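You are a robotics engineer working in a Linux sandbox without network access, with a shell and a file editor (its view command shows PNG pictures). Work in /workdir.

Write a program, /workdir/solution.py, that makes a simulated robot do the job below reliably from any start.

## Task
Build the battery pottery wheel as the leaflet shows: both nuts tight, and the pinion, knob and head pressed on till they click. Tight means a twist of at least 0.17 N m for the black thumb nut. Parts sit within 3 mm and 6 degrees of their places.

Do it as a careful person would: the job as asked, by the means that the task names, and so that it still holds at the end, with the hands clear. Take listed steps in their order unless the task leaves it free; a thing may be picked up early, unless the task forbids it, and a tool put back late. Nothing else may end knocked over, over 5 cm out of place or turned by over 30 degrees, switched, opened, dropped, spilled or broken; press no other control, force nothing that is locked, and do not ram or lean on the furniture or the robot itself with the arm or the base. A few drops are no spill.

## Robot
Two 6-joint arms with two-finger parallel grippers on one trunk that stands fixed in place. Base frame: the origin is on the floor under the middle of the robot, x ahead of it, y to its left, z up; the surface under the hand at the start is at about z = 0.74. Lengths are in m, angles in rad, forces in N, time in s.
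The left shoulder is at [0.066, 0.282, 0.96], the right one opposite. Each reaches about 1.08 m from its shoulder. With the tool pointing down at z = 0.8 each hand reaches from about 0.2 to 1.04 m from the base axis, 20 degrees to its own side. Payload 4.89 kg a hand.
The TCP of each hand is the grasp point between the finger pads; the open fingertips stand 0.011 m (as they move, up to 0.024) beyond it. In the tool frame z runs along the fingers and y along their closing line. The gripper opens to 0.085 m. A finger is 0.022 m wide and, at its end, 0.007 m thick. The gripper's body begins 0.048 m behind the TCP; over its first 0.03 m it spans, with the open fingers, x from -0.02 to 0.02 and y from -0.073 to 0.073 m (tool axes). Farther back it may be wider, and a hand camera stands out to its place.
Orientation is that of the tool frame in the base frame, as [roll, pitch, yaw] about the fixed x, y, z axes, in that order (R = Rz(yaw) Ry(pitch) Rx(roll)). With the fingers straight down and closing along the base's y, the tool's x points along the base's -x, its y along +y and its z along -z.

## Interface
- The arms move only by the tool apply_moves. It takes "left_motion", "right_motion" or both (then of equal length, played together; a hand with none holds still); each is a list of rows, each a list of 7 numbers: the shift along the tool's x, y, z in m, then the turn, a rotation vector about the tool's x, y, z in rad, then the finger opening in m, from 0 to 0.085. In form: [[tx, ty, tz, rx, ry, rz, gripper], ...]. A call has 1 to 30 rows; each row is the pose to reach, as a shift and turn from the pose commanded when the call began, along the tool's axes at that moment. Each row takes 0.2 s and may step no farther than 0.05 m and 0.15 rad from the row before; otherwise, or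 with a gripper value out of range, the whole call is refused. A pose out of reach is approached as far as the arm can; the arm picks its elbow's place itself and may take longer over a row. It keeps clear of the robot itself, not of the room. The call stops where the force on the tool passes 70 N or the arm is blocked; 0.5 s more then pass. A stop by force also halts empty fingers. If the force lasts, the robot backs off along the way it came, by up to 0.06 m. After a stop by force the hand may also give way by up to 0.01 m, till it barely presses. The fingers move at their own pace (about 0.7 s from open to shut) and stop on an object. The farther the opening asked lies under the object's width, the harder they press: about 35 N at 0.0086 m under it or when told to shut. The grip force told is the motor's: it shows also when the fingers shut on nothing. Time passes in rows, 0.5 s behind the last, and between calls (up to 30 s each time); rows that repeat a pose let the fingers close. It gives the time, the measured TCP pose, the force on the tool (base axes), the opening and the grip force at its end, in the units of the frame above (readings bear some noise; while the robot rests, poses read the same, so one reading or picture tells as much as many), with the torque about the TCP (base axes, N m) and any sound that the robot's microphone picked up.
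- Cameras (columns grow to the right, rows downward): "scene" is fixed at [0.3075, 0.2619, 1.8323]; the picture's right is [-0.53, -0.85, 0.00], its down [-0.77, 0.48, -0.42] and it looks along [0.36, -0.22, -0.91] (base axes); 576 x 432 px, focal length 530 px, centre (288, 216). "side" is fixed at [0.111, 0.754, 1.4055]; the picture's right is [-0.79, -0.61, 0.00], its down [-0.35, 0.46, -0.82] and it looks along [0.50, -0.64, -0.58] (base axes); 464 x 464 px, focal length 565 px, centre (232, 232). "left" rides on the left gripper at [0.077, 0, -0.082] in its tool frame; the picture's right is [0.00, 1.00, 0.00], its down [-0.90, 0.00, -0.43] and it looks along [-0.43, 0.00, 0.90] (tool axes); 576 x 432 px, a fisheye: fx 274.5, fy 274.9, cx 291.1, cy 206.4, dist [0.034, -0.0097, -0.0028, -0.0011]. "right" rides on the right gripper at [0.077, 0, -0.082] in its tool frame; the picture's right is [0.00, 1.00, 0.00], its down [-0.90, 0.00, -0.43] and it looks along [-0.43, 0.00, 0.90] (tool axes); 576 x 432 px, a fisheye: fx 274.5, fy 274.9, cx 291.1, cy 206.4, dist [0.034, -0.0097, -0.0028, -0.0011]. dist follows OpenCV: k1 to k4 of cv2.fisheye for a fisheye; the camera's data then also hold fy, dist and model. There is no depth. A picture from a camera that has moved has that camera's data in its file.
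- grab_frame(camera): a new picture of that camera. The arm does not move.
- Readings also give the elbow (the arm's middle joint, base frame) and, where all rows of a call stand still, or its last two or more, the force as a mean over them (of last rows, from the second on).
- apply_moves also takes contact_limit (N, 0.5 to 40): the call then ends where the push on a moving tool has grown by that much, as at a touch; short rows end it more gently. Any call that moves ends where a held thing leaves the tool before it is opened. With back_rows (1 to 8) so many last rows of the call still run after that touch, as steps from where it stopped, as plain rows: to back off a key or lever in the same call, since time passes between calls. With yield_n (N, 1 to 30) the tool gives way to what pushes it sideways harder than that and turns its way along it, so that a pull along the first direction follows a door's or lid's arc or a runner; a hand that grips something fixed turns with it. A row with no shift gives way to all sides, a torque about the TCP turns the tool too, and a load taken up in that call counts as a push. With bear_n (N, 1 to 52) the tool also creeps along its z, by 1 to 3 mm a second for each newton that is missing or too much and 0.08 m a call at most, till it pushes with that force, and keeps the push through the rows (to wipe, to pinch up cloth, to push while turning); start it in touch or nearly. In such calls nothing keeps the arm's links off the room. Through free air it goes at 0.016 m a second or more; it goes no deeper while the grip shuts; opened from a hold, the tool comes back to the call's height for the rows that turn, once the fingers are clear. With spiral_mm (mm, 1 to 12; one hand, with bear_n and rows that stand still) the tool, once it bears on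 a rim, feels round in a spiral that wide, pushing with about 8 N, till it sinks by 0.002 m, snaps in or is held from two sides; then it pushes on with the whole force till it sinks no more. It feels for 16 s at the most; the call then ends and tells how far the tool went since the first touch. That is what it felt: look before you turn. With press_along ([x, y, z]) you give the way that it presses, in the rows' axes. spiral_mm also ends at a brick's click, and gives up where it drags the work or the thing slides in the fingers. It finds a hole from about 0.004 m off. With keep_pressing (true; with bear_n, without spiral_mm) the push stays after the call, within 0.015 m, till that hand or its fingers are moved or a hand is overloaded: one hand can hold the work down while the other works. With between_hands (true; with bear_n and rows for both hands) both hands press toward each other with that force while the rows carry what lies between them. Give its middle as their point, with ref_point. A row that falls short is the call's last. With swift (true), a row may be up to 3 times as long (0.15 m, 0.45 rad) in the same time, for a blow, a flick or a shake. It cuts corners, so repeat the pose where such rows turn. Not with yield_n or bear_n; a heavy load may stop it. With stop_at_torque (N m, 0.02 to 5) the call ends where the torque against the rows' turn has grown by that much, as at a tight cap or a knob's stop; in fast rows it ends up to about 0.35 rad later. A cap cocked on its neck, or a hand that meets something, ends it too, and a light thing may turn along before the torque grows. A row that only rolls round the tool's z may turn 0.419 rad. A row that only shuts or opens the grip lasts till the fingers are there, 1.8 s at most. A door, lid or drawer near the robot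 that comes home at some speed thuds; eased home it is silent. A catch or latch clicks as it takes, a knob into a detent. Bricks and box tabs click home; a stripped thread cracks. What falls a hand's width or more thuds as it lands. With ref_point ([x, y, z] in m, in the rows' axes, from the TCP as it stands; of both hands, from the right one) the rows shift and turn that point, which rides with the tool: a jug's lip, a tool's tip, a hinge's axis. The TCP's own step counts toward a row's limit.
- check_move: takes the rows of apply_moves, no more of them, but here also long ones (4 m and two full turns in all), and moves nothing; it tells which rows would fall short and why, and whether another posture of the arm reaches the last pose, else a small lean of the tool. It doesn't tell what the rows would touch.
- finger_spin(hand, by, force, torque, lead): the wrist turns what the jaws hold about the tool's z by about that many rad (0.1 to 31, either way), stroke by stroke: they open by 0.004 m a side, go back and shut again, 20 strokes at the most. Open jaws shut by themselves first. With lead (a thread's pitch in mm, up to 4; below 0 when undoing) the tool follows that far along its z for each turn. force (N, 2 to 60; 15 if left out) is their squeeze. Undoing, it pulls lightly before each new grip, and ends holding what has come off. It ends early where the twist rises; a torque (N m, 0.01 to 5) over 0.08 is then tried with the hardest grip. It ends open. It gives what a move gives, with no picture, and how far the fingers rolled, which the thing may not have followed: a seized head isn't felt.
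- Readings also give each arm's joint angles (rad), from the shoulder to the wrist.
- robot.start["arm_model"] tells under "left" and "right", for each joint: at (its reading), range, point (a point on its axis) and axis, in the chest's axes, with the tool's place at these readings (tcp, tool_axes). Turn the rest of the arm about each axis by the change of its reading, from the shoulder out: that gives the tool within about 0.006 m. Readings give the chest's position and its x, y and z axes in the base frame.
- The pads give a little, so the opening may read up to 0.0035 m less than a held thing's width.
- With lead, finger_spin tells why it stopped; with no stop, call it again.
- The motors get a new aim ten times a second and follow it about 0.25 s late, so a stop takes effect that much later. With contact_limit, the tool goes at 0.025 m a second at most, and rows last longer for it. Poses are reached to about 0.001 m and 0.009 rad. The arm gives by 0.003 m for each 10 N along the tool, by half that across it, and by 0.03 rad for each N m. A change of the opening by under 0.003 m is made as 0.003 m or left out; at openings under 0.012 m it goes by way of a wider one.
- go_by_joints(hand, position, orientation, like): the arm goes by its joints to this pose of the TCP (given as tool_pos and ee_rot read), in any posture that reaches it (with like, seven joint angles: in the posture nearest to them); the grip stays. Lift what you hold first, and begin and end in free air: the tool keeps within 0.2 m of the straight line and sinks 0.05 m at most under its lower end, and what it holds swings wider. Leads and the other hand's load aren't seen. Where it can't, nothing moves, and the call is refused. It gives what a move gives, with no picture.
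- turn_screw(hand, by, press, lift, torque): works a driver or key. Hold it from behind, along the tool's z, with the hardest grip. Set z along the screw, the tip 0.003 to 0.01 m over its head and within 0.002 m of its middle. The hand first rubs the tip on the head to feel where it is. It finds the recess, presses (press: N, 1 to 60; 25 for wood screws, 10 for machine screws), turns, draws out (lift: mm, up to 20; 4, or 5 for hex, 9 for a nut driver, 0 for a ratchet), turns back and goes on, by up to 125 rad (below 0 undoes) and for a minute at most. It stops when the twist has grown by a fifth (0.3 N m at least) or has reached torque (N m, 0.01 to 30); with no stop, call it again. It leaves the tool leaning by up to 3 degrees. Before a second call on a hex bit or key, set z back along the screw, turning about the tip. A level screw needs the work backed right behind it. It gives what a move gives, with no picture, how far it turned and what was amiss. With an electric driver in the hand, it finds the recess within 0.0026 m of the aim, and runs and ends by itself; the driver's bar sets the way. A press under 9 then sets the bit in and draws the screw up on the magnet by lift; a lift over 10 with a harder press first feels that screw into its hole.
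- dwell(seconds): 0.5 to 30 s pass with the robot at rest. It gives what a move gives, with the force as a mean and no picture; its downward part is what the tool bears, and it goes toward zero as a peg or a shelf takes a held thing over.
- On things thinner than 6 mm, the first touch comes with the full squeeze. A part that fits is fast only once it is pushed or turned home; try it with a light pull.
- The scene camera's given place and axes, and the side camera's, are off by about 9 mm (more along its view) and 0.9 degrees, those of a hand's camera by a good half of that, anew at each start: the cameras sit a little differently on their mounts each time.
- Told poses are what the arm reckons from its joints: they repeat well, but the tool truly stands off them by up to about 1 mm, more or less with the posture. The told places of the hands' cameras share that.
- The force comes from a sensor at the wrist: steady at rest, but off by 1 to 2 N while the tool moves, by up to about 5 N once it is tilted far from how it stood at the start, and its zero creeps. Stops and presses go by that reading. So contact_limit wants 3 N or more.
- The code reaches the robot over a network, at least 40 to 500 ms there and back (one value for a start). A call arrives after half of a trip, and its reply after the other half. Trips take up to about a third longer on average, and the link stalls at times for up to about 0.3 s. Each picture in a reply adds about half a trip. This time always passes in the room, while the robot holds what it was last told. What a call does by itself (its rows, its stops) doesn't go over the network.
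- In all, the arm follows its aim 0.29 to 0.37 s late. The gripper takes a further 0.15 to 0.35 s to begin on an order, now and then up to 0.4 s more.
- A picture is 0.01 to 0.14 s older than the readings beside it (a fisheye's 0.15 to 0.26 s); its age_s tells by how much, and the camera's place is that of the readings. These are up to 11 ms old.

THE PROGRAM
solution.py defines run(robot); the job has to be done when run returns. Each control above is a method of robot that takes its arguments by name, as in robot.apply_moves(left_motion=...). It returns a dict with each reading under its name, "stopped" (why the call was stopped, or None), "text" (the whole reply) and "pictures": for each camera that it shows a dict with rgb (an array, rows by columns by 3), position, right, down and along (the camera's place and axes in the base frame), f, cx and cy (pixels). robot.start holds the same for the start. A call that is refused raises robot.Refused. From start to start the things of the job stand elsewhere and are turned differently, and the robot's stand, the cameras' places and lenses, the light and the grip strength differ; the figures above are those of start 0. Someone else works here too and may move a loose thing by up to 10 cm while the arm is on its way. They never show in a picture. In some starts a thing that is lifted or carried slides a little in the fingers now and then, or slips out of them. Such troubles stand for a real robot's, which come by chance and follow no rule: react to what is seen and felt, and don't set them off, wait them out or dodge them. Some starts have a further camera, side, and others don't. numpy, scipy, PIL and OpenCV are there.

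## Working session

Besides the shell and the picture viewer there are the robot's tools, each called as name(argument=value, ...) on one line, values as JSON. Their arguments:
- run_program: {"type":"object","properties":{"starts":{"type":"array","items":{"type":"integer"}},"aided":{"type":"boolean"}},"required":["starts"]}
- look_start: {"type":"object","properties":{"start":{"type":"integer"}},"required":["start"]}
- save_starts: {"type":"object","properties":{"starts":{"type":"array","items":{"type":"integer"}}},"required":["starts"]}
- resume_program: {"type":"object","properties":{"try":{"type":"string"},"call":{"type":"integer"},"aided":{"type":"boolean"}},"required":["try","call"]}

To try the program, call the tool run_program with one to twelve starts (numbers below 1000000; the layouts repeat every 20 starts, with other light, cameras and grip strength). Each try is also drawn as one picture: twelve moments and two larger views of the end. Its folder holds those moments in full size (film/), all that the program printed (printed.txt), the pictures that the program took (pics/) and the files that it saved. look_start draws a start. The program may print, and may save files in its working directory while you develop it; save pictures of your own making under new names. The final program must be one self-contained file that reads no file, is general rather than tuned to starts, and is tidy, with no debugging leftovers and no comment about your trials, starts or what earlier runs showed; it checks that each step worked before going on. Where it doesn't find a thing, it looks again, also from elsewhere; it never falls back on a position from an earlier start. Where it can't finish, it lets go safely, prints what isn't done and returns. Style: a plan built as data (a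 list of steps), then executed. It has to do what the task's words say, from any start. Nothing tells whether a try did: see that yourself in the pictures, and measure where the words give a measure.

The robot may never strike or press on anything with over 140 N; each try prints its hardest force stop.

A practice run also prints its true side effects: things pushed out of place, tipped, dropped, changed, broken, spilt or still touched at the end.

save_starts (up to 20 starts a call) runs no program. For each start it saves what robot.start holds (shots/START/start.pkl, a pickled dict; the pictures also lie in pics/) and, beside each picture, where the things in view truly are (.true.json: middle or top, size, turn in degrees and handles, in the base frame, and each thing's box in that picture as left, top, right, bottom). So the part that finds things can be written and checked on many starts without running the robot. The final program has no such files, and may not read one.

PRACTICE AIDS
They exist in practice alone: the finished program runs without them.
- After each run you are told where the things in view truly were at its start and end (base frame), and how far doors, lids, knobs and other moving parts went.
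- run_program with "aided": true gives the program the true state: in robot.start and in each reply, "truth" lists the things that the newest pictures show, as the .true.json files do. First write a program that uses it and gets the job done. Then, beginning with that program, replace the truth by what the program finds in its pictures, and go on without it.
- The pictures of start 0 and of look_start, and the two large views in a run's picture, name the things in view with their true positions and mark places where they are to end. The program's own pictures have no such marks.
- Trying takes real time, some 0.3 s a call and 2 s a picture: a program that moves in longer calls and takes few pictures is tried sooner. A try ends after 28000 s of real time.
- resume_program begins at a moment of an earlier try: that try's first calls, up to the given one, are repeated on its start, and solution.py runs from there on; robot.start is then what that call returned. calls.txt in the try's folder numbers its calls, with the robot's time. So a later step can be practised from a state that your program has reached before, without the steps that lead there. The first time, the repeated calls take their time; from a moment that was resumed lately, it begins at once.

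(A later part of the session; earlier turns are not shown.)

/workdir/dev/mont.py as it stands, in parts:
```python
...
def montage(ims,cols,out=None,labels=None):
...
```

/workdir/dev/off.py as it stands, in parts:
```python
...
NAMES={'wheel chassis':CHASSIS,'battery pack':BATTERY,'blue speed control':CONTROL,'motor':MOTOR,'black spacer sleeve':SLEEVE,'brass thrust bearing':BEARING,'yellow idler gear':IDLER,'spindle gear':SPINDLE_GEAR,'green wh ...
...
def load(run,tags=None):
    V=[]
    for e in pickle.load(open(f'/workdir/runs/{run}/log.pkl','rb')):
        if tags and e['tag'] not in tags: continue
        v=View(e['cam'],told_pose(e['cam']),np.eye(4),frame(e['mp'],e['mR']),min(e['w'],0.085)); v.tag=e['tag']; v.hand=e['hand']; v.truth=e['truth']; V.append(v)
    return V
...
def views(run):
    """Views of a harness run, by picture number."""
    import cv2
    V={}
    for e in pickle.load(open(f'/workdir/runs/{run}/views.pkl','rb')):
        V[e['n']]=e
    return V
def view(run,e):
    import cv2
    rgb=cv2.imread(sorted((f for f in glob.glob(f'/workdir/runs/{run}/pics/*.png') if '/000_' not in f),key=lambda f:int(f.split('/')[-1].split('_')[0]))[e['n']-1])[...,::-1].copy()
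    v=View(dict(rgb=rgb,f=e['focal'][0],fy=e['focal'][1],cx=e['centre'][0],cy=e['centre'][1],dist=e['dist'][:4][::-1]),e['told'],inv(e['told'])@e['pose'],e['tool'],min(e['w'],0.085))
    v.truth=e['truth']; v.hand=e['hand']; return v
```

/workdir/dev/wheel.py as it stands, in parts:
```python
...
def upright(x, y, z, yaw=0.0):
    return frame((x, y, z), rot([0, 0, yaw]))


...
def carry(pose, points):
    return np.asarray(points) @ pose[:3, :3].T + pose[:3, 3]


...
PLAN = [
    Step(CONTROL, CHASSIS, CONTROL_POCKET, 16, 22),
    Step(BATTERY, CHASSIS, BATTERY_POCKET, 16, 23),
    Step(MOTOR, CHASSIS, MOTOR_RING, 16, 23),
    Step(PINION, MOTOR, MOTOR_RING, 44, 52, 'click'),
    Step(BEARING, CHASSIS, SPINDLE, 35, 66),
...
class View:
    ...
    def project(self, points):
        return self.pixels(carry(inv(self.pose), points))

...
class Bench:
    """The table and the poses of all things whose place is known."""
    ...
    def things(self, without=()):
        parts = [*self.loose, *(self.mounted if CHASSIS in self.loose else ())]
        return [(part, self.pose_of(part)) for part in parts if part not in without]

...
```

```bash
cd /workdir; cat > dev/brief.sh <<'EOF'
#!/bin/sh
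# brief.sh run [from call] [to call]
awk -v a=${2:-31} -v b=${3:-9999} '{n=substr($1,2)+0; if(n>=a&&n<=b)print}' /workdir/runs/$1/notes.txt | grep -E "DROP|TROUBLE|FAILED|found|relay|gone|put down" | sed 's/ is not where it should be/ LOST/; s/\[ */[/g; s/  */ /g; s/\. / /g' | cut -c1-${4:-170}
EOF
chmod +x dev/brief.sh; dev/brief.sh 012_start0
```

```text
[38 124s p16] DROP speed control 1.00 15.00 [600.4 160.8 821.2] in chassis [46.8 -37.1 81.2]
[40 128s p16] TROUBLE the speed control LOST
[56 171s p22] found speed control 0.44 [604.8 117.1 755.2 0 0 -1443.9] lean 0 | err [-0.2 0.1 -1.1] tilt 0
[56 171s p22] relay speed control right 0.0082 0 0 [680 -25 792.3]
[64 211s p24] put down [680.6 -24.9 739.3 -2.1 -3.6 -1398.5]
[89 261s p31] DROP battery pack 1.00 15.00 [570.8 142.5 831.2] in chassis [31.9 -5.8 91.2]
[91 265s p31] TROUBLE the battery pack LOST
[108 315s p37] found battery pack 0.51 [567.7 133.4 760.4 283 380.1 1797.9] lean 23.57 | err [0.1 0.4 -0.4] tilt 26
[108 315s p37] relay battery pack left 0.048 13.58 10.00 [680 -36.1 769 ]
[115 340s p39] put down [680.5 -23.1 738.8 2.9 38.7 3139 ]
[139 383s p46] DROP motor 0.40 15.00 [653.6 154.6 821.3] in chassis [33.7 -89.6 81.3]
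[141 387s p46] TROUBLE the motor LOST
[157 437s p52] found motor 0.24 [712.4 63.2 753.2 -1263.2 1268 1387.8] lean 91.38 | err [0.1 1 -0.2] tilt 91
[157 437s p52] relay motor left 0.0256 31.38 60.00 [666.8 -33.4 766 ]
[166 472s p54] put down [680.5 -24.5 743.8 30.6 19.1 697.4]
[186 522s p59] TROUBLE the motor did not go in
[187 526s p59] TROUBLE the left hand did not get where it was sent: the arm fell short
[189 530s p59] put down [681.5 -24 754.9 1.2 1 697.3]
[214 573s p66] DROP pinion 0.65 35.00 [575.1 83.9 830.9] in chassis [-26.7 -3.1 90.9]
[216 577s p66] TROUBLE the pinion LOST
[232 626s p72] found pinion 0.23 [553.4 100.9 770.1 743.9 2022.1 -421.8] lean 121.76 | err [-0.5 0.4 -0.1] tilt 115
[232 626s p72] relay pinion left 0.023 11.76 30.00 [675.7 -28.7 770.8]
[240 666s p74] put down [679.7 -26 751.9 -488.9 1314.6 505.2]
[243 670s p74] TROUBLE the pinion LOST
[260 719s p80] found pinion 0.24 [706.9 -3.8 740 0 0 14.5] lean 0 | err [-0.1 0.2 0 ] tilt 180
[264 735s p81] TROUBLE the pinion LOST
[280 778s p87] found pinion 0.28 [705.6 -4.3 757 -540.7 2988.4 -1.1] lean 174.00 | err [0.4 -0.2 1 ] tilt 180
[280 778s p87] relay pinion right 0.023 24.97 60.00 [685.8 -34.8 765.8]
[289 814s p89] TROUBLE the pinion LOST
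[305 853s p95] found pinion 0.19 [677.8 -26.5 754.5 -311.1 -2082.7 -57.9] lean 120.62 | err [-0 -0.1 0.4] tilt 115
[305 853s p95] relay pinion left 0.023 10.62 30.00 [681.7 -28.8 768.2]
[314 887s p97] put down [680.8 -24.7 754.7 -636.7 -1281.1 -1078.5]
[317 891s p97] TROUBLE the pinion LOST
[333 939s p103] found pinion 0.26 [666.4 3 757.4 -2290.3 2004.7 94 ] lean 173.44 | err [-0.4 -0.1 1.5] tilt 180
[333 939s p103] relay pinion left 0.023 56.56 40.00 [673 -30.1 767.7]
[338 972s p104] TROUBLE the pinion LOST
[354 1021s p110] found pinion 0.30 [666.1 6.2 756.8 231.1 3091.5 -0.6] lean 177.63 | err [-0.5 0.2 0.8] tilt 180
[354 1021s p110] relay pinion right 0.023 28.88 60.00 [685 -35.2 765.5]
[365 1072s p112] put down [680.5 -24.6 753.5 -1766.6 89.1 751.7]
[368 1076s p112] TROUBLE the pinion LOST
[408 1187s p129] found pinion 0.21 [675.6 -18 754.9 -2154 886.3 923.8] lean 124.00 | err [-0.3 -1 0.4] tilt 115
[408 1187s p129] relay pinion left 0.023 6.00 50.00 [671.3 -32.2 765.7]
[417 1224s p131] put down [678.9 -24.6 748.2 -593.7 1298.3 453.3]
[420 1228s p131] TROUBLE the pinion LOST
[436 1276s p137] found pinion 0.24 [703.2 -7.3 757.4 150.8 3071.7 204.6] lean 171.66 | err [-0.3 0.7 1.5] tilt 180
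[436 1276s p137] relay pinion left 0.023 58.34 40.00 [672.6 -29.5 768 ]
[441 1297s p138] TROUBLE the pinion LOST
[457 1341s p144] found pinion 0.25 [706.6 -1.3 756.7 -16.7 3089.1 -44.1] lean 176.59 | err [-0 0.4 0.7] tilt 180
[457 1341s p144] relay pinion right 0.023 27.10 60.00 [685.5 -34.9 765.6]
[468 1390s p146] put down [681 -23.3 753.7 -1766.8 -190.9 555.8]
[471 1394s p146] TROUBLE the pinion LOST
[487 1434s p152] found pinion 0.20 [686.2 -12.8 754.3 -2296.9 635.3 1226.3] lean 119.91 | err [0.1 -1.1 0.3] tilt 115
[487 1434s p152] FAILED pinion the pinion could not be put in
[493 1454s p154] DROP thrust bearing 0.42 0 [610.2 -2.8 834 ] in chassis [-117.3 -27.4 94 ]
[495 1458s p154] TROUBLE the thrust bearing LOST
[511 1502s p160] found thrust bearing 0.29 [598.3 3.9 752 243.5 1553.7 -244.2] lean 89.81 | err [-0.4 -0.5 0 ] tilt 90
[511 1502s p160] relay thrust bearing right 0.024 30.00 60.00 [618.3 -57.7 765.7]
[520 1531s p162] put down [605.6 -48.1 744.3 -632.5 -23.2 2042.3]
[526 1542s p163] TROUBLE the thrust bearing LOST
[542 1585s p169] found thrust bearing 0.69 [599.8 -46.6 740 0 0 0 ] lean 0 | err [-0.2 -0.6 0.5] tilt 180
[564 1632s p176] DROP spacer sleeve 1.00 15.00 [588.4 100 828.3] in chassis [-11.7 -18 88.3]
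[566 1636s p176] TROUBLE the spacer sleeve LOST
[640 1822s p209] FAILED spacer sleeve the spacer sleeve was not found
[647 1849s p211] DROP cover 1.00 0 [592.9 137.8 859 ] in chassis [25.1 -26.6 119 ]
[649 1853s p211] TROUBLE the cover LOST
[658 1870s p214] gone chassis
[729 2012s p246] FAILED cover the cover was not found
```

```bash
cd /workdir; for s in 3 13 17; do echo == $s; dev/brief.sh 012_start$s 31 9999 150 | grep -v "TROUBLE.*LOST"; done
```

```text
== 3
[37 127s p16] DROP speed control 0.15 15.00 [633.3 226.7 821.2] in chassis [-179.9 -102.4 81.2]
[48 146s p19] gone spacer sleeve
[55 169s p22] found speed control 0.51 [596.4 243.7 752.4 1414.2 -860.8 -840.5] lean 91.11 | err [1 -0 -0.1] tilt 90
[62 198s p25] found spacer sleeve 0.48 [655.2 194 747.1 718 1399.1 -448.8] lean 89.10 | err [1.3 -0.7 -0.6] tilt 90
[62 198s p25] relay speed control left 0.03 41.11 50.00 [599.6 10 767.4]
[70 228s p27] put down [605.4 24.2 738.2 28.1 37.2 2797 ]
[96 282s p34] DROP battery pack 0.90 35.00 [674.6 54.3 826 ] in chassis [-9.7 -51.8 86 ]
[114 332s p40] found battery pack 0.60 [562.6 87.2 740 0 0 3028.8] lean 0 | err [0.6 -0.8 0 ] tilt 180
[147 416s p52] found motor 0.52 [822.4 261.6 740 0 0 0 ] lean 0 | err [1.4 -0.4 0 ] tilt 0
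[154 439s p54] DROP motor 1.00 0 [746.5 39.7 820 ] in chassis [0.4 20.7 80 ]
[272 832s p105] FAILED motor the motor was not found
[279 858s p107] DROP thrust bearing 0.13 15.00 [846.2 84.3 835 ] in chassis [-50.3 117.7 95 ]
[310 974s p119] found thrust bearing 0.56 [830.8 81 740 0 0 0 ] lean 0 | err [0.8 0 0.5] tilt 0
[325 1004s p124] relay spacer sleeve left 0.0146 0.90 10.00 [619.3 -2.7 768.3]
[332 1023s p126] put down [604.1 0.4 747.5 270.7 1380.2 -14.4]
[365 1142s p138] found spacer sleeve 0.55 [605 0.5 747.3 64 1555 -238.6] lean 88.89 | err [0.7 -0.1 0.6] tilt 90
[365 1142s p138] relay spacer sleeve right 0.0146 18.89 60.00 [595.9 12.4 769.7]
[375 1178s p140] put down [605.8 -0.2 742.8 66.7 196 -1039.6]
[386 1205s p142] DROP spacer sleeve 0.36 15.00 [626.4 11.7 828.3] in chassis [35.1 -98.2 88.3]
[411 1299s p151] found spacer sleeve 0.47 [627.4 42.7 747.2 1203.5 1109.1 -868.5] lean 89.85 | err [1 -0.1 -0.7] tilt 90
[411 1299s p151] relay spacer sleeve left 0.0146 0.15 10.00 [618.5 -3.7 771.3]
[418 1321s p153] put down [605.2 -0.3 747.4 367.3 1350.5 -3.6]
[444 1413s p162] found spacer sleeve 0.56 [606.6 1 747.2 194 1545.3 -197.6] lean 89.04 | err [1.2 -0.5 -0.6] tilt 90
[444 1413s p162] relay spacer sleeve right 0.0146 19.04 60.00 [591.7 11.2 766.2]
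[454 1446s p164] put down [604.9 1.3 741.9 193.3 281 -701.7]
[481 1508s p171] DROP cover 1.00 0 [698.3 62.4 859 ] in chassis [-19.5 -28.7 119 ]
[492 1529s p174] gone chassis
[492 1529s p174] gone thumb nut
[563 1695s p206] FAILED cover the chassis was not found
== 13
[37 122s p16] DROP speed control 0.81 15.00 [693.9 2.6 821.1] in chassis [16.6 -49.8 81.1]
[55 162s p22] found speed control 0.39 [695.2 10.9 767.5 1243.7 1167.2 1160.9] lean 90.37 | err [-0.1 0.1 -0.7] tilt 90
[55 162s p22] relay speed control right 0.03 10.37 60.00 [624.2 -40.9 765.2]
[66 210s p24] put down [629.3 -23.6 743.9 88.6 497.2 2751.6]
[92 261s p31] DROP battery pack 1.00 0 [683.8 11.8 820 ] in chassis [8.1 -59.1 80 ]
[103 278s p34] gone guide post
[110 306s p37] found battery pack 0.75 [597 -2.7 740 0 0 -636.4] lean 0 | err [0 0.3 0 ] tilt 0
[117 328s p40] found guide post 0.57 [596.7 43.3 740 0 0 0 ] lean 0 | err [-0.3 0.3 -0 ] tilt 0
[142 384s p47] DROP motor 0.37 0 [654.6 125.3 820 ] in chassis [-105.8 -90.5 80 ]
[183 500s p64] found motor 0.19 [612.8 74.3 752.7 1058 1285.2 -1056.6] lean 89.48 | err [1.4 -1.4 -0.1] tilt 90
[183 500s p64] FAILED motor no hand can take the motor to its place
[189 525s p66] DROP thrust bearing 0.67 35.00 [707.3 32.1 839 ] in chassis [-12.8 -36.6 99 ]
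[207 571s p72] found thrust bearing 0.80 [720.6 63.2 756.5 0 0 0 ] lean 0 | err [1.6 -0.8 1 ] tilt 180
[207 571s p72] relay thrust bearing left 0.024 0 0 [603.6 -17.1 766.7]
[215 602s p74] put down [604.4 -25 740.3 -6.7 6.3 -354.3]
[240 648s p81] DROP spacer sleeve 0.73 0 [754 -14.7 827 ] in chassis [33.3 11.6 87 ]
[344 936s p126] FAILED spacer sleeve the spacer sleeve was not found
[351 962s p128] DROP cover 0.23 0 [773.4 356.8 859 ] in chassis [-338.5 26.7 119 ]
[370 1018s p134] found cover 0.87 [755.7 332.7 740 0 0 583.3] lean 0 | err [0.7 -0.3 0 ] tilt 0
[392 1085s p141] DROP speed knob 1.00 15.00 [688.2 -46.6 844.9] in chassis [65.7 -54.8 104.9]
[410 1150s p147] found speed knob 0.53 [697.4 -53.9 803.7 0 0 0 ] lean 0 | err [0.4 0.1 -1.8] tilt 0
[410 1150s p147] relay speed knob right 0.026 0 0 [605 -25 769.1]
[418 1188s p149] put down [604.6 -24.4 738.4 6.4 2.9 344.6]
[445 1230s p157] DROP thumb nut 0.16 15.00 [672.3 -158.6 840.9] in chassis [177.5 -71 100.9]
[456 1248s p160] gone wheel head
[583 1766s p217] FAILED thumb nut the thumb nut was not found
[590 1791s p219] DROP thumb nut 0.43 0 [670.3 113 840 ] in chassis [-93.9 -74.3 100 ]
[608 1838s p225] found thumb nut 0.73 [593.9 102.1 740 0 0 0 ] lean 0 | err [-0.1 0.1 0.5] tilt 0
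[647 2130s p238] DROP slip pan 1.00 0 [720.4 67.4 859 ] in chassis [-48 -23.3 119 ]
[680 2256s p250] found slip pan 0.51 [715.8 75.7 819.4 -61.7 -15 1631.5] lean 3.25 | err [0.2 0.1 -0.1] tilt 3
[687 2303s p253] relay slip pan left 0.0434 3.25 0 [630 200 767.4]
[695 2339s p255] put down [631.1 199.8 740 -0.8 8.1 2097.1]
[720 2391s p262] DROP guide post 1.00 15.00 [778.9 -52.3 848.9] in chassis [70.7 36.3 108.9]
[731 2408s p265] gone pinion
[752 2535s p274] found guide post 0.44 [780.5 -51.4 804.4 0 0 0 ] lean 0 | err [1.5 -0.4 -0.7] tilt 0
[752 2535s p274] relay guide post left 0.0186 10.00 10.00 [602.7 -24.1 786.2]
[760 2576s p276] put down [604.9 -25.8 739.3 6.6 -0.9 709.1]
[785 2623s p283] DROP guide arm 0.76 15.00 [766.5 -86.6 896 ] in chassis [105.5 24 156 ]
[838 2824s p304] found guide arm 0.81 [829.3 -158.1 740 0 0 3134.8] lean 0 | err [0.7 -0.9 1 ] tilt 177
== 17
[37 121s p16] DROP speed control 1.00 0 [734.1 68.3 820 ] in chassis [44 -15.5 80 ]
[55 170s p22] found speed control 0.48 [717.7 51.7 768 1433.3 673.4 702.1] lean 88.29 | err [0.7 0.9 -0.1] tilt 88
[55 170s p22] relay speed control right 0.0082 54.60 40.00 [701.4 -94.5 789.2]
[65 214s p24] put down [704.6 -74.5 741.3 19.2 -40.1 2442.9]
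[91 266s p31] DROP battery pack 0.70 0 [713.9 167.4 820 ] in chassis [33.7 -115.9 80 ]
[110 317s p37] found battery pack 0.73 [716 162.1 740 -0 -0 -2259.9] lean 0 | err [0 0.1 0 ] tilt 0
[134 373s p44] DROP motor 0.88 35.00 [729.1 63.3 826.4] in chassis [49.8 -12.2 86.4]
[153 430s p50] found motor 0.16 [785.9 56.9 768.6 -1166.8 1246.9 957.7] lean 92.75 | err [0.3 0.6 -1.2] tilt 90
[153 430s p50] FAILED motor no hand can take the motor to its place
[171 488s p57] found thrust bearing 0.49 [577.7 -108.9 740 0 0 0 ] lean 0 | err [-0.3 0.1 0.5] tilt 0
[178 512s p59] DROP thrust bearing 1.00 0 [833.5 58.4 834 ] in chassis [-47.6 24.4 94 ]
[196 555s p65] found thrust bearing 0.74 [840.4 65 755.9 0 0 0 ] lean 0 | err [0.4 -0 0.4] tilt 0
[196 555s p65] relay thrust bearing left 0.024 0 0 [730 -75 766.7]
[218 614s p73] found thrust bearing 0.74 [840.7 66.5 755.7 0 0 0 ] lean 0 | err [-0.3 0.5 0.2] tilt 0
[218 614s p73] relay thrust bearing left 0.024 0 0 [730 -75 766.7]
[225 640s p75] put down [730.2 -75.6 739.3 -4.5 -2.2 -351.8]
[243 669s p80] gone motor
[250 701s p83] found motor 0.13 [785.6 57 768.3 -1066.9 1305.4 1047.6] lean 90.67 | err [0.3 0.7 -0.9] tilt 90
[257 735s p86] found thrust bearing 0.62 [773.9 -59.3 740 0 0 0 ] lean 0 | err [-0.1 0.7 0.5] tilt 0
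[280 784s p93] DROP spacer sleeve 1.00 0 [763.3 48.7 827 ] in chassis [22.1 12.1 87 ]
[377 1052s p135] FAILED spacer sleeve the spacer sleeve was not found
[385 1081s p137] DROP cover 0.74 0 [824.7 106.5 859 ] in chassis [-53.5 -24.5 119 ]
[396 1100s p140] gone chassis
[396 1100s p140] gone motor
[467 1245s p172] FAILED cover the cover was not found
```

```bash
cd /workdir
cat dev/off.py; cat tmp/f.py; cat dev/mont.py; grep traces runs/012_start13/notes.txt | grep sleeve | cut -c1-220 | head -5;  grep traces runs/012_start3/notes.txt | grep motor | cut -c1-220 | head -8
```

```text
import os; os.environ['OMP_NUM_THREADS']=os.environ['OPENBLAS_NUM_THREADS']='1'
import sys,pickle,glob,time; sys.path.insert(0,'/workdir/dev')
import wheel
from wheel import *
from mont import montage
np.set_printoptions(suppress=True,precision=2,linewidth=170)
NAMES={'wheel chassis':CHASSIS,'battery pack':BATTERY,'blue speed control':CONTROL,'motor':MOTOR,'black spacer sleeve':SLEEVE,'brass thrust bearing':BEARING,'yellow idler gear':IDLER,'spindle gear':SPINDLE_GEAR,'green wheel cover':COVER,'purple slip pan':PAN,'teal guide post':POST,'teal guide arm':GUIDE_ARM,'red pinion':PINION,'white speed knob':KNOB}
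def true_poses(truth):
    out={}; nuts=list(NUTS)
    for t in truth:
        if t['name']=='black thumb nut':
            if not nuts: continue
            p=nuts.pop(0)
        elif t['name'] in NAMES: p=NAMES[t['name']]
        else: continue
        T=upright(*t['centre'][:2],t['foot_top_z'][0],np.radians(t['yaw']))
        if p is GUIDE_ARM: T=T@frame((-0.0227,0,0))
        out[p]=T
    return out
def load(run,tags=None):
    V=[]
    for e in pickle.load(open(f'/workdir/runs/{run}/log.pkl','rb')):
        if tags and e['tag'] not in tags: continue
        v=View(e['cam'],told_pose(e['cam']),np.eye(4),frame(e['mp'],e['mR']),min(e['w'],0.085)); v.tag=e['tag']; v.hand=e['hand']; v.truth=e['truth']; V.append(v)
    return V
def all_truth(V):
    d={}
    for v in V:
        for t in v.truth or []: d[(t['name'],round(t['centre'][0],2),round(t['centre'][1],2))]=t
    return true_poses(d.values())
def overlay(v,solids,T,size=500,others=(),margin=8):
    p,n,_=v.edges([(solids,T)],others); uv=v.project(p); a=v.project(carry(T,outline(solids,np.array([0,0,1.]),0.004)[0]))
    c=(a.max(0)+a.min(0))/2; h=(a.max(0)-a.min(0)).max()/2+margin; s=size/2/h
    im=cv2.warpAffine(v.rgb,np.array([[s,0,size/2-s*c[0]],[0,s,size/2-s*c[1]]]),(size,size),flags=cv2.INTER_CUBIC)
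    for q in (uv-c)*s+size/2: cv2.circle(im,tuple((q*16).astype(int)),12,(255,0,255),-1,cv2.LINE_AA,4)
    return im
def six(T): return np.r_[T[:3,3],turn_of(T)]*1000
def views(run):
    """Views of a harness run, by picture number."""
    import cv2
    V={}
    for e in pickle.load(open(f'/workdir/runs/{run}/views.pkl','rb')):
        V[e['n']]=e
    return V
def view(run,e):
    import cv2
    rgb=cv2.imread(sorted((f for f in glob.glob(f'/workdir/runs/{run}/pics/*.png') if '/000_' not in f),key=lambda f:int(f.split('/')[-1].split('_')[0]))[e['n']-1])[...,::-1].copy()
    v=View(dict(rgb=rgb,f=e['focal'][0],fy=e['focal'][1],cx=e['centre'][0],cy=e['centre'][1],dist=e['dist'][:4][::-1]),e['told'],inv(e['told'])@e['pose'],e['tool'],min(e['w'],0.085))
    v.truth=e['truth']; v.hand=e['hand']; return v
import sys; sys.path.insert(0,'/workdir/tmp')
from k import *
import harness
def bench_at(run,ns,part):
    E=views(run); V=[view(run,E[n]) for n in ns]; b=Bench(); b.table=table_outline([view(run,E[n]) for n in range(1,15)])
    tr={}
    for n in range(1,max(ns)+1): tr.update({(t['name'] if 'nut' not in t['name'] else ('nut',round(t['centre'][0],2),round(t['centre'][1],2))):t for t in E[n]['truth'] or []})
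    now={t['name']:t for v in V for t in v.truth}
    for t in tr.values():
        for p,T in true_poses([t]).items():
            if p.name!=part.name: b.loose[NUTS[1] if p in b.loose else p]=T
    b.loose[CHASSIS][2,3]=TABLE; b.sight_wheel(V)
    t=[t for t in now.values() if part.name in t['name']]
    return b,V,t
def test(run,ns,part,near=None,reach=0.2,count=5):
    wheel.note=lambda *a,**k: None
    b,V,t=bench_at(run,ns,part)
    wheel.note=lambda *a,**k: print('  ',*map(harness.fmt,a))
    t0=time.time(); near=None if reach is None else np.array(t[0]['centre'][:2])+0.01
    M=b.traces(V,part,count,near,reach or 0)
    if M:
        r,T=M[0]; print(run,ns,part.name,f'{r:.2f} middle',carry(T,part.middle)*1000,f'lean {np.degrees(lean_of(T)):.0f} true',[(x['centre'],x.get('tilt')) for x in t],f'{time.time()-t0:.0f}s',flush=True)
        return [overlay(v,part.solids,T,200,b.around(part,T),margin=12) for v in V[:3]]
    return []
if __name__=='__main__':
    ims+=test('011_start0',(56,57,58),SLEEVE)
    ims+=test('011_start0',range(68,76),SLEEVE,reach=None)
    ims+=test('011_start2',(17,18,19),CONTROL)
    ims+=test('011_start2',(20,21,22),CONTROL,reach=0.04,count=2)
    ims+=test('011_start5',(74,75,76),NUTS[0],reach=0.04,count=2)
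    montage(ims,6,'tmp/a.png')
import sys, cv2, numpy as np
def montage(ims,cols,out=None,labels=None):
    h=max(i.shape[0] for i in ims); w=max(i.shape[1] for i in ims); rows=(len(ims)+cols-1)//cols
    W=np.zeros((h*rows,w*cols,3),np.uint8)
    for k,i in enumerate(ims):
        if i.ndim==2: i=np.dstack([i]*3)
        y,x=h*(k//cols),w*(k%cols); W[y:y+i.shape[0],x:x+i.shape[1]]=i
        if labels: cv2.putText(W,str(labels[k]),(x+3,y+14),0,0.45,(0,255,255),1,cv2.LINE_AA)
    if out: cv2.imwrite(out,W[...,::-1])
    return W
if __name__=='__main__':
    cols=int(sys.argv[1]); sc=float(sys.argv[2]); fs=sys.argv[3:]
    montage([cv2.resize(cv2.imread(f)[...,::-1],None,fx=sc,fy=sc,interpolation=cv2.INTER_AREA if sc<1 else cv2.INTER_CUBIC) for f in fs],cols,'/workdir/tmp/a.png',[f.split('/')[-1][:-4] for f in fs])
[251 666s p84] traces spacer sleeve [609.6 39.2 747. ] 0.007439 [675.6 150.2 762. ] 0.006164 [669.6 165.2 744. ] 0 [690.6 -68.8 759. ] 3.805e-05 [798.6 -68.8 759. ] 0.001102
[269 712s p92] traces spacer sleeve [736.7 -10. 757.3] 0.12 [670. 163.3 744. ] 0.00163 [ 610. -210. 744.] 0 [ 883.3 -230. 744. ] 0 [610. 43.3 770.7] 0.003184
[275 736s p95] traces spacer sleeve [728.6 -9.7 762. ] 0.07012 [710.6 -24.7 822. ] 0
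[282 756s p98] traces spacer sleeve [729.8 -10.4 756. ] 0.07902 [609.8 40.6 744. ] 0.007169 [672.8 154.6 759. ] 0 [798.8 -70.4 759. ] 0.0001558 [795.8 -67.4 780. ] 0
[289 783s p101] traces spacer sleeve [728.8 -9.9 759. ] 0.08881 [710.8 -24.9 822. ] 0
[140 385s p49] traces motor [821.4 260.7 765. ] 0.63 [860.4 314.7 756. ] 0 [758.4 359.7 744. ] 0 [800.4 314.7 744. ] 0 [692.4 50.7 780. ] 0
[147 416s p52] traces motor [823.1 262.3 762. ] 0.52 [826.1 289.3 816. ] 0.001122
[165 458s p57] traces motor [723.7 -32. 774. ] 0.13 [693.7 37. 780. ] 0.001602 [ 936.7 -161. 762. ] 0.01519 [795.7 109. 747. ] 0 [789.7 46. 753. ] 0
[172 491s p60] traces motor [724.7 -30.3 774. ] 0.08405 [697.7 -15.3 840. ] 5.63e-06
[179 520s p63] traces motor [ 944.5 -169.3 750. ] 0.00117 [ 932.5 -127.3 756. ] 0.006294
[197 562s p71] traces motor [720. -30. 777.3] 0.09772 [ 946.7 -170. 750.7] 0.005066 [ 800. -270. 750.7] 0 [1013.3 -170. 764. ] 0.005767 [ 800. -216.7 757.3] 0
[203 588s p74] traces motor [722.9 -30.6 774. ] 0.09483 [698.9 -42.6 828. ] 0
[210 612s p77] traces motor [723.8 -32.9 774. ] 0.0812 [690.8 36.1 780. ] 0 [702.8 -23.9 837. ] 3.125e-32 [696.8 -59.9 759. ] 0 [786.8 0.1 753. ] 0
```

```bash
cd /workdir; cat > dev/cases.py <<'EOF'
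"""Offline cases: the state after each drop, with the views that followed."""
import re,pickle,glob
import off, harness, wheel
from off import *
ALL=harness.ALL
def bench_from(run,call):
    CK=pickle.load(open(f'/workdir/runs/{run}/ck.pkl','rb')); c=CK[max(k for k in CK if k<=call)]; b=Bench()
    b.loose={ALL[i]:T for i,T in c['loose'].items()}; b.mounted={ALL[i]:T for i,T in c['mounted'].items()}; b.table=c['table']
    return b,c
def drops(run):
    out=[]
    for l in open(f'/workdir/runs/{run}/notes.txt'):
        m=re.match(r'\[(\d+) \d+s p(\d+)\] DROP ([a-z ]+) \d',l)
        if m: out.append((run,int(m[1]),int(m[2]),m[3]))
    return out
def case(run,call,pic,name):
    b,c=bench_from(run,call); part=next(st.part for st in PLAN if st.part.name==name and st.part in b.loose); del b.loose[part]
    return b,part
_E={}
def vs(run,ns):
    E=_E.setdefault(run,views(run)); return [view(run,E[n]) for n in ns]
def truth(V,part,b=None):
    ts=[t for v in V for t in v.truth or [] if NAMES.get(t['name']) is part or 'nut' in t['name'] and 'nut' in part.name]
    if b and 'nut' in part.name: ts=[t for t in ts if all(norm(carry(T,p.middle)-t['centre'])>0.008 for p,T in b.things() if 'nut' in p.name)]
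    return ts[-1] if ts else None
def crop(v,point,radius,size=200):
    c=v.project(np.array(point)); h=radius*v.focal[0]/norm(v.eye-point); s=size/2/h
    return cv2.warpAffine(v.rgb,np.array([[s,0,size/2-s*c[0]],[0,s,size/2-s*c[1]]]),(size,size),flags=cv2.INTER_CUBIC)
EOF
cat > tmp/c1.py <<'EOF'
import sys; sys.path.insert(0,'/workdir/dev')
from cases import *
ims=[];L=[]
for run,ns,pt,r in [('012_start13',(82,84,93,94,95,96),(0.737,-0.009,0.767),0.04),('012_start17',(94,95,96,97,98,99),(0.76,0.034,0.768),0.04),('012_start3',(55,57,58,59,60,61),(0.717,-0.148,0.753),0.04),('012_start13',(48,49,50,62,63,64),(0.615,0.058,0.753),0.04),('012_start17',(45,46,47,48,49,50),(0.789,0.074,0.769),0.04)]:
    for n,v in zip(ns,vs(run,ns)): ims.append(crop(v,pt,r,190)); L.append(n)
montage(ims,6,'tmp/a.png',L)
EOF
python tmp/c1.py
```

```text
(no output)
```

View /workdir/tmp/a.png

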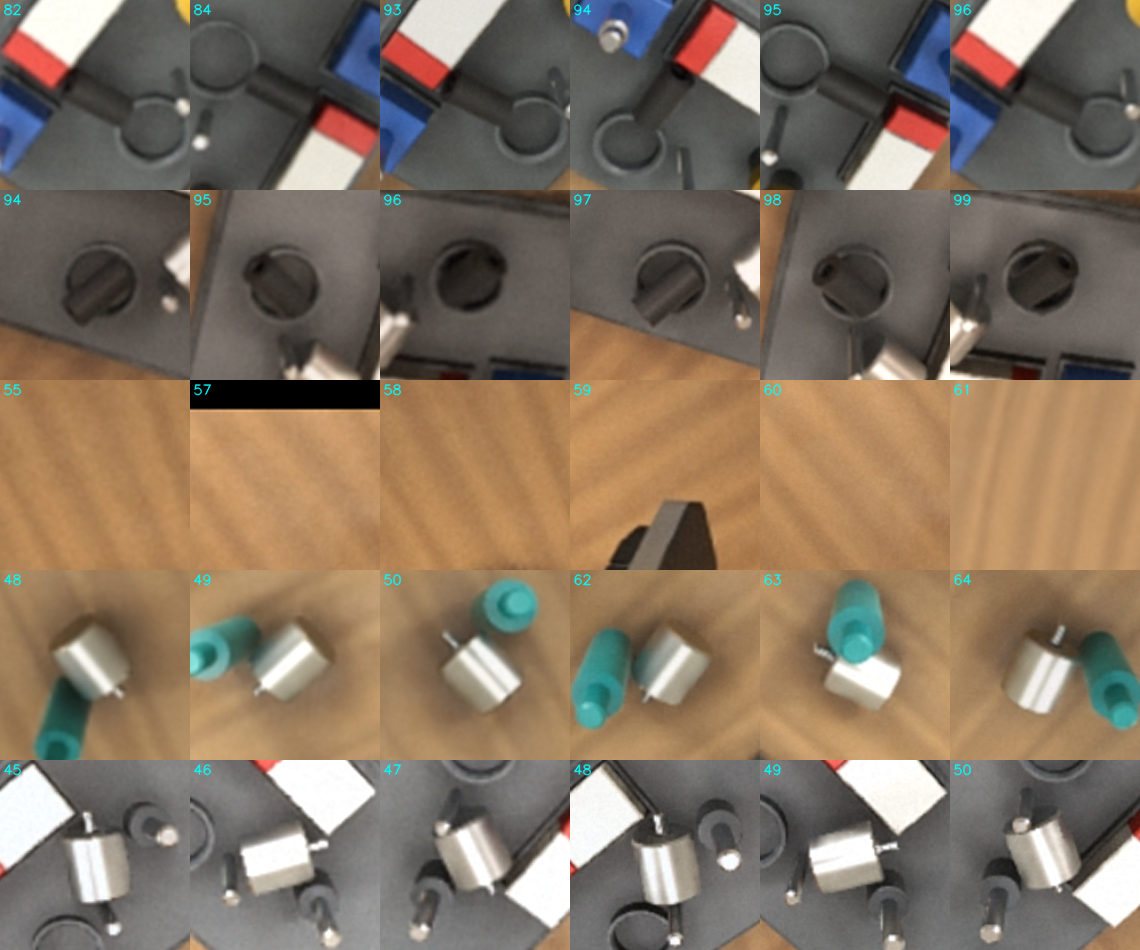

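```bash
cd /workdir; awk '{n=substr($1,2)+0; if((n>=333&&n<=338)||(n>=280&&n<=289)||(n>=436&&n<=441)||(n>=166&&n<=189))print}' runs/012_start0/notes.txt | grep -v "traces\|truth in" | cut -c1-170; awk '{n=substr($1,2)+0; if((n>=336&&n<=338)||(n>=284&&n<=289)||(n>=439&&n<=441)||(n>=180&&n<=189))print}' runs/012_start0/calls.log | cut -c1-230; echo;  awk '{n=substr($1,2)+0; if((n>=196&&n<=204))print}' runs/012_start17/notes.txt | cut -c1-170; awk '{n=substr($1,2)+0; if((n>=197&&n<=204))print}' runs/012_start17/calls.log | cut -c1-250
```

```text
[166 472s p54] put down [680.5 -24.5 743.8 30.6 19.1 697.4]
[169 476s p54] way motor left 5.92 0
[172 484s p55] see motor 0.37 [ 1.2 -0.1 0. 0. 0. -0. ]
[175 489s p56] held 0.27 0.0255 [ -0.1 -0.2 36. -2485. -1916.1 -4. ]
[177 494s p57] load 0.35 1.00 0.23 -0.51 0.15 -3.88
[177 494s p57] chassis 0.53 [ 0.1 -0.1 0. 0. 0. 0.4]
[179 497s p58] load 0.005141 0.87 0.01795 -4.22 0.02761 -6.44
[179 497s p58] chassis 0.44 [-0.2 0.2 0. 0. 0. 3.9]
[181 500s p58] down [ 0.6 -0.5 14.1 -3.3 -5.5 -0.8]
[182 502s p58] felt [ 0.3 -0.3 14.1 -6.2 -4.8 0.2]
[183 502s p59] load 0.009556 1.19 0.004253 -3.08 0.01713 -9.43
[183 502s p59] felt [ 0.3 -0.3 14.1 -6.2 -4.8 0.2]
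[184 520s p59] felt [ 0.1 0.8 14.8 -8.8 1.2 -15.8]
[186 522s p59] TROUBLE the motor did not go in
[187 526s p59] TROUBLE the left hand did not get where it was sent: the arm fell short
[189 530s p59] put down [681.5 -24. 754.9 1.2 1. 697.3]
[280 778s p87] found pinion 0.28 [ 705.6 -4.3 757. -540.7 2988.4 -1.1] lean 174.00 | err [ 0.4 -0.2 1. ] tilt 180
[280 778s p87] relay pinion right 0.023 24.97 60.00 [685.8 -34.8 765.8]
[284 799s p88] see pinion 0.06586 [ -0.4 -0.5 0.6 117.4 13.2 -16.9]
[287 804s p89] held 0.16 0.0228 [ -6.7 -0.9 17.7 614.8 391.9 2373. ]
[289 814s p89] TROUBLE the pinion is not where it should be
[333 939s p103] found pinion 0.26 [ 666.4  3. 757.4 -2290.3 2004.7 94. ] lean 173.44 | err [-0.4 -0.1 1.5] tilt 180
[333 939s p103] relay pinion left 0.023 56.56 40.00 [673. -30.1 767.7]
[336 966s p104] see pinion 0.31 [ 3.9 1.4 -8.9 20.1 -10.9 9.4]
[338 972s p104] TROUBLE the pinion is not where it should be
[436 1276s p137] found pinion 0.24 [ 703.2 -7.3 757.4 150.8 3071.7 204.6] lean 171.66 | err [-0.3 0.7 1.5] tilt 180
[436 1276s p137] relay pinion left 0.023 58.34 40.00 [672.6 -29.5 768. ]
[439 1292s p138] see pinion 0.38 [ 2. -3.6 -9.1 32.4 -18.3 6.6]
[441 1297s p138] TROUBLE the pinion is not where it should be
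[180 498.9] apply_moves left {'left_motion': 1} p=[0.5421, 0.1343, 0.8069] F=[-0.1, 0.5, 19.4] M=[0.09, -0.18, 0.01] w=0.0171 g=34.7 [] []
[181 500.3] apply_moves left {'left_motion': 6, 'contact_limit': 8} p=[0.5421, 0.1344, 0.8071] F=[1.4, -0.9, 4.3] M=[-0.03, -0.09, 0.01] w=0.0171 g=34.9 ["stopped in row 3 (left hand): the force on the tool changed by as much as w
[182 502.1] apply_moves left {'left_motion': 4, 'bear_n': 12, 'press_along': [0.0019999986666669337, -0.01059243431576953, 0.9999418984824066]} p=[0.5418, 0.1346, 0.8071] F=[1.8, 0.5, 12.3] M=[0.06, -0.23, 0.0] w=0.0167 g=34.6 [] 
[184 519.8] apply_moves left {'left_motion': 3, 'bear_n': 12, 'press_along': [0.005077351039166725, -0.010484686854929615, 0.999932143621746], 'spiral_mm': 3} p=[0.5414, 0.1357, 0.8078] F=[3.1, -3.2, 9.0] M=[-0.12, -0.02, 0.04] w=
[185 521.0] apply_moves left {'left_motion': 1} p=[0.5416, 0.1359, 0.8078] F=[2.0, -4.9, 7.8] M=[-0.11, -0.06, 0.0] w=0.0042 g=30.2 [] []
[186 522.2] apply_moves left {'left_motion': 1} p=[0.5412, 0.1357, 0.8079] F=[3.7, -4.2, 7.2] M=[-0.15, -0.12, 0.01] w=0.0042 g=30.3 [] []
[187 526.4] apply_moves left {'left_motion': 16} p=[0.679, -0.0222, 0.7967] F=[0.3, 0.3, 0.0] M=[-0.08, 0.06, 0.02] w=0.0042 g=30.9 [] []
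[188 528.0] apply_moves left {'left_motion': 3} p=[0.6815, -0.0239, 0.802] F=[-0.1, 0.2, -0.3] M=[-0.05, -0.01, 0.01] w=0.0042 g=30.8 [] []
[189 529.9] apply_moves left {'left_motion': 3, 'contact_limit': 5} p=[0.6815, -0.0239, 0.7919] F=[0.0, 0.0, 1.3] M=[-0.09, -0.03, 0.01] w=0.0042 g=31.3 ["stopped in row 3 (left hand): the force on the tool changed by as much as w
[285 802.1] apply_moves right {'right_motion': 3, 'contact_limit': 6} p=[0.7188, -0.01, 0.7697] F=[0.4, -0.1, 1.3] M=[-0.02, -0.02, 0.0] w=0.035 g=0.0 [] []
[286 803.7] apply_moves right {'right_motion': 1} p=[0.7189, -0.01, 0.77] F=[0.4, -0.2, 1.3] M=[0.0, 0.0, -0.01] w=0.0228 g=35.2 [] []
[288 809.5] apply_moves right {'right_motion': 22} p=[0.7051, -0.0198, 0.8617] F=[0.5, 0.0, 0.9] M=[-0.01, 0.05, 0.0] w=0.0228 g=34.5 [] []
[289 813.6] apply_moves right {'right_motion': 22} p=[0.6871, -0.0333, 0.8619] F=[0.1, 0.2, 0.3] M=[-0.03, 0.0, 0.0] w=0.0 g=28.6 ['heard: thud', 'stopped in row 16 (right hand): the held thing left the tool; the commanded pose is
[337 969.8] apply_moves left {'left_motion': 3, 'contact_limit': 6} p=[0.6629, -0.0194, 0.773] F=[-2.7, -3.2, -1.7] M=[0.46, -0.17, -0.28] w=0.035 g=0.1 [] []
[338 971.6] apply_moves left {'left_motion': 1} p=[0.6628, -0.0194, 0.7731] F=[-2.5, -3.4, -1.5] M=[0.51, -0.18, -0.26] w=0.008 g=34.7 [] []
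[440 1295.6] apply_moves left {'left_motion': 3, 'contact_limit': 6} p=[0.6927, -0.0283, 0.7725] F=[-2.6, -3.7, -1.1] M=[0.44, -0.2, -0.1] w=0.035 g=0.1 [] []
[441 1297.4] apply_moves left {'left_motion': 1} p=[0.6927, -0.0282, 0.7725] F=[-2.6, -3.7, -1.1] M=[0.45, -0.2, -0.11] w=0.0 g=28.3 [] []

[196 555s p65] traces thrust bearing [841.2 63.1 762. ] 0.74 [817.2 78.1 822. ] 0.001524
[196 555s p65] found thrust bearing 0.74 [840.4 65. 755.9 0. 0. 0. ] lean 0 | err [ 0.4 -0. 0.4] tilt 0
[196 555s p65] relay thrust bearing left 0.024 0 0 [730. -75. 766.7]
[198 567s p66] see thrust bearing 0.53 [-0.1 -0. 0. 0. 0. 0. ]
[201 571s p67] held 0.61 0.0233 [ -0.3 0.3 27. 814.1 3027.8 4.3]
[202 574s p67] TROUBLE the thrust bearing is not where it should be
[197 566.9] apply_moves left {'left_motion': 15} p=[0.8401, 0.0648, 0.8105] F=[-0.1, 0.3, -0.4] M=[-0.04, -0.02, 0.01] w=0.0359 g=0.1 [] []
[199 569.6] apply_moves left {'left_motion': 3, 'contact_limit': 6} p=[0.8406, 0.0654, 0.7848] F=[0.3, 0.2, 0.1] M=[-0.02, 0.06, 0.0] w=0.0359 g=0.1 [] []
[200 571.1] apply_moves left {'left_motion': 1} p=[0.8406, 0.0653, 0.7847] F=[0.4, 0.5, 0.2] M=[-0.06, 0.07, -0.01] w=0.0233 g=32.9 [] []
[202 573.5] apply_moves left {'left_motion': 16} p=[0.8403, 0.0654, 0.869] F=[0.0, 0.1, -0.7] M=[-0.01, 0.03, 0.0] w=0.0 g=26.3 ['stopped in row 5 (left hand): the held thing left the tool; the commanded pose is now the measured one'] ['stopped in ro
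[203 575.0] apply_moves left {'left_motion': 1} p=[0.8401, 0.0656, 0.8691] F=[-0.6, 0.1, -0.3] M=[-0.01, -0.06, 0.0] w=0.0118 g=0.1 [] []
[204 576.4] apply_moves left {'left_motion': 2} p=[0.84, 0.0658, 0.9187] F=[0.0, -0.2, -0.2] M=[0.02, -0.01, -0.02] w=0.0118 g=0.0 [] []
```

```bash
cd /workdir; grep -E "^\[17[6-9] " runs/012_start0/calls.log | cut -c1-200; cat > tmp/c1.py <<'EOF'
import sys; sys.path.insert(0,'/workdir/dev')
from cases import *
ims=[];L=[]
for v in vs('012_start0',(56,57,58,59)): ims.append(crop(v,carry(v.tool,(0,0,0.02)),0.04,280)); L.append('motor')
for run,n in [('012_start0',212),('012_start3',172),('012_start17',138)]:
    V=vs(run,(n,n+1,n+2)); t=truth(V,COVER); print(t['centre'],t.get('tilt'),t['yaw'])
    ims.append(crop(V[1],t['centre'],0.14,280)); L.append(n)
V=vs('012_start13',(158,159,160)); ims.append(crop(V[1],(0.671,-0.152,0.768),0.06,280)); L.append('nut')
montage(ims,4,'tmp/a.png',L)
EOF
python tmp/c1.py
```

```text
[176 494.0] apply_moves left {'left_motion': 16} p=[0.5443, 0.1175, 0.8337] F=[-2.9, 4.8, 16.2] M=[0.03, 0.08, 0.03] w=0.0255 g=34.7 [] []
[178 496.9] apply_moves left {'left_motion': 6} p=[0.5431, 0.1343, 0.807] F=[0.9, 0.4, 14.3] M=[0.02, -0.12, 0.0] w=0.0175 g=31.6 [] []
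[0.584, 0.15, 0.798] 4 81.0
[0.678, 0.059, 0.8] 29 -99.0
[0.827, 0.124, 0.799] 9 -120.0
```

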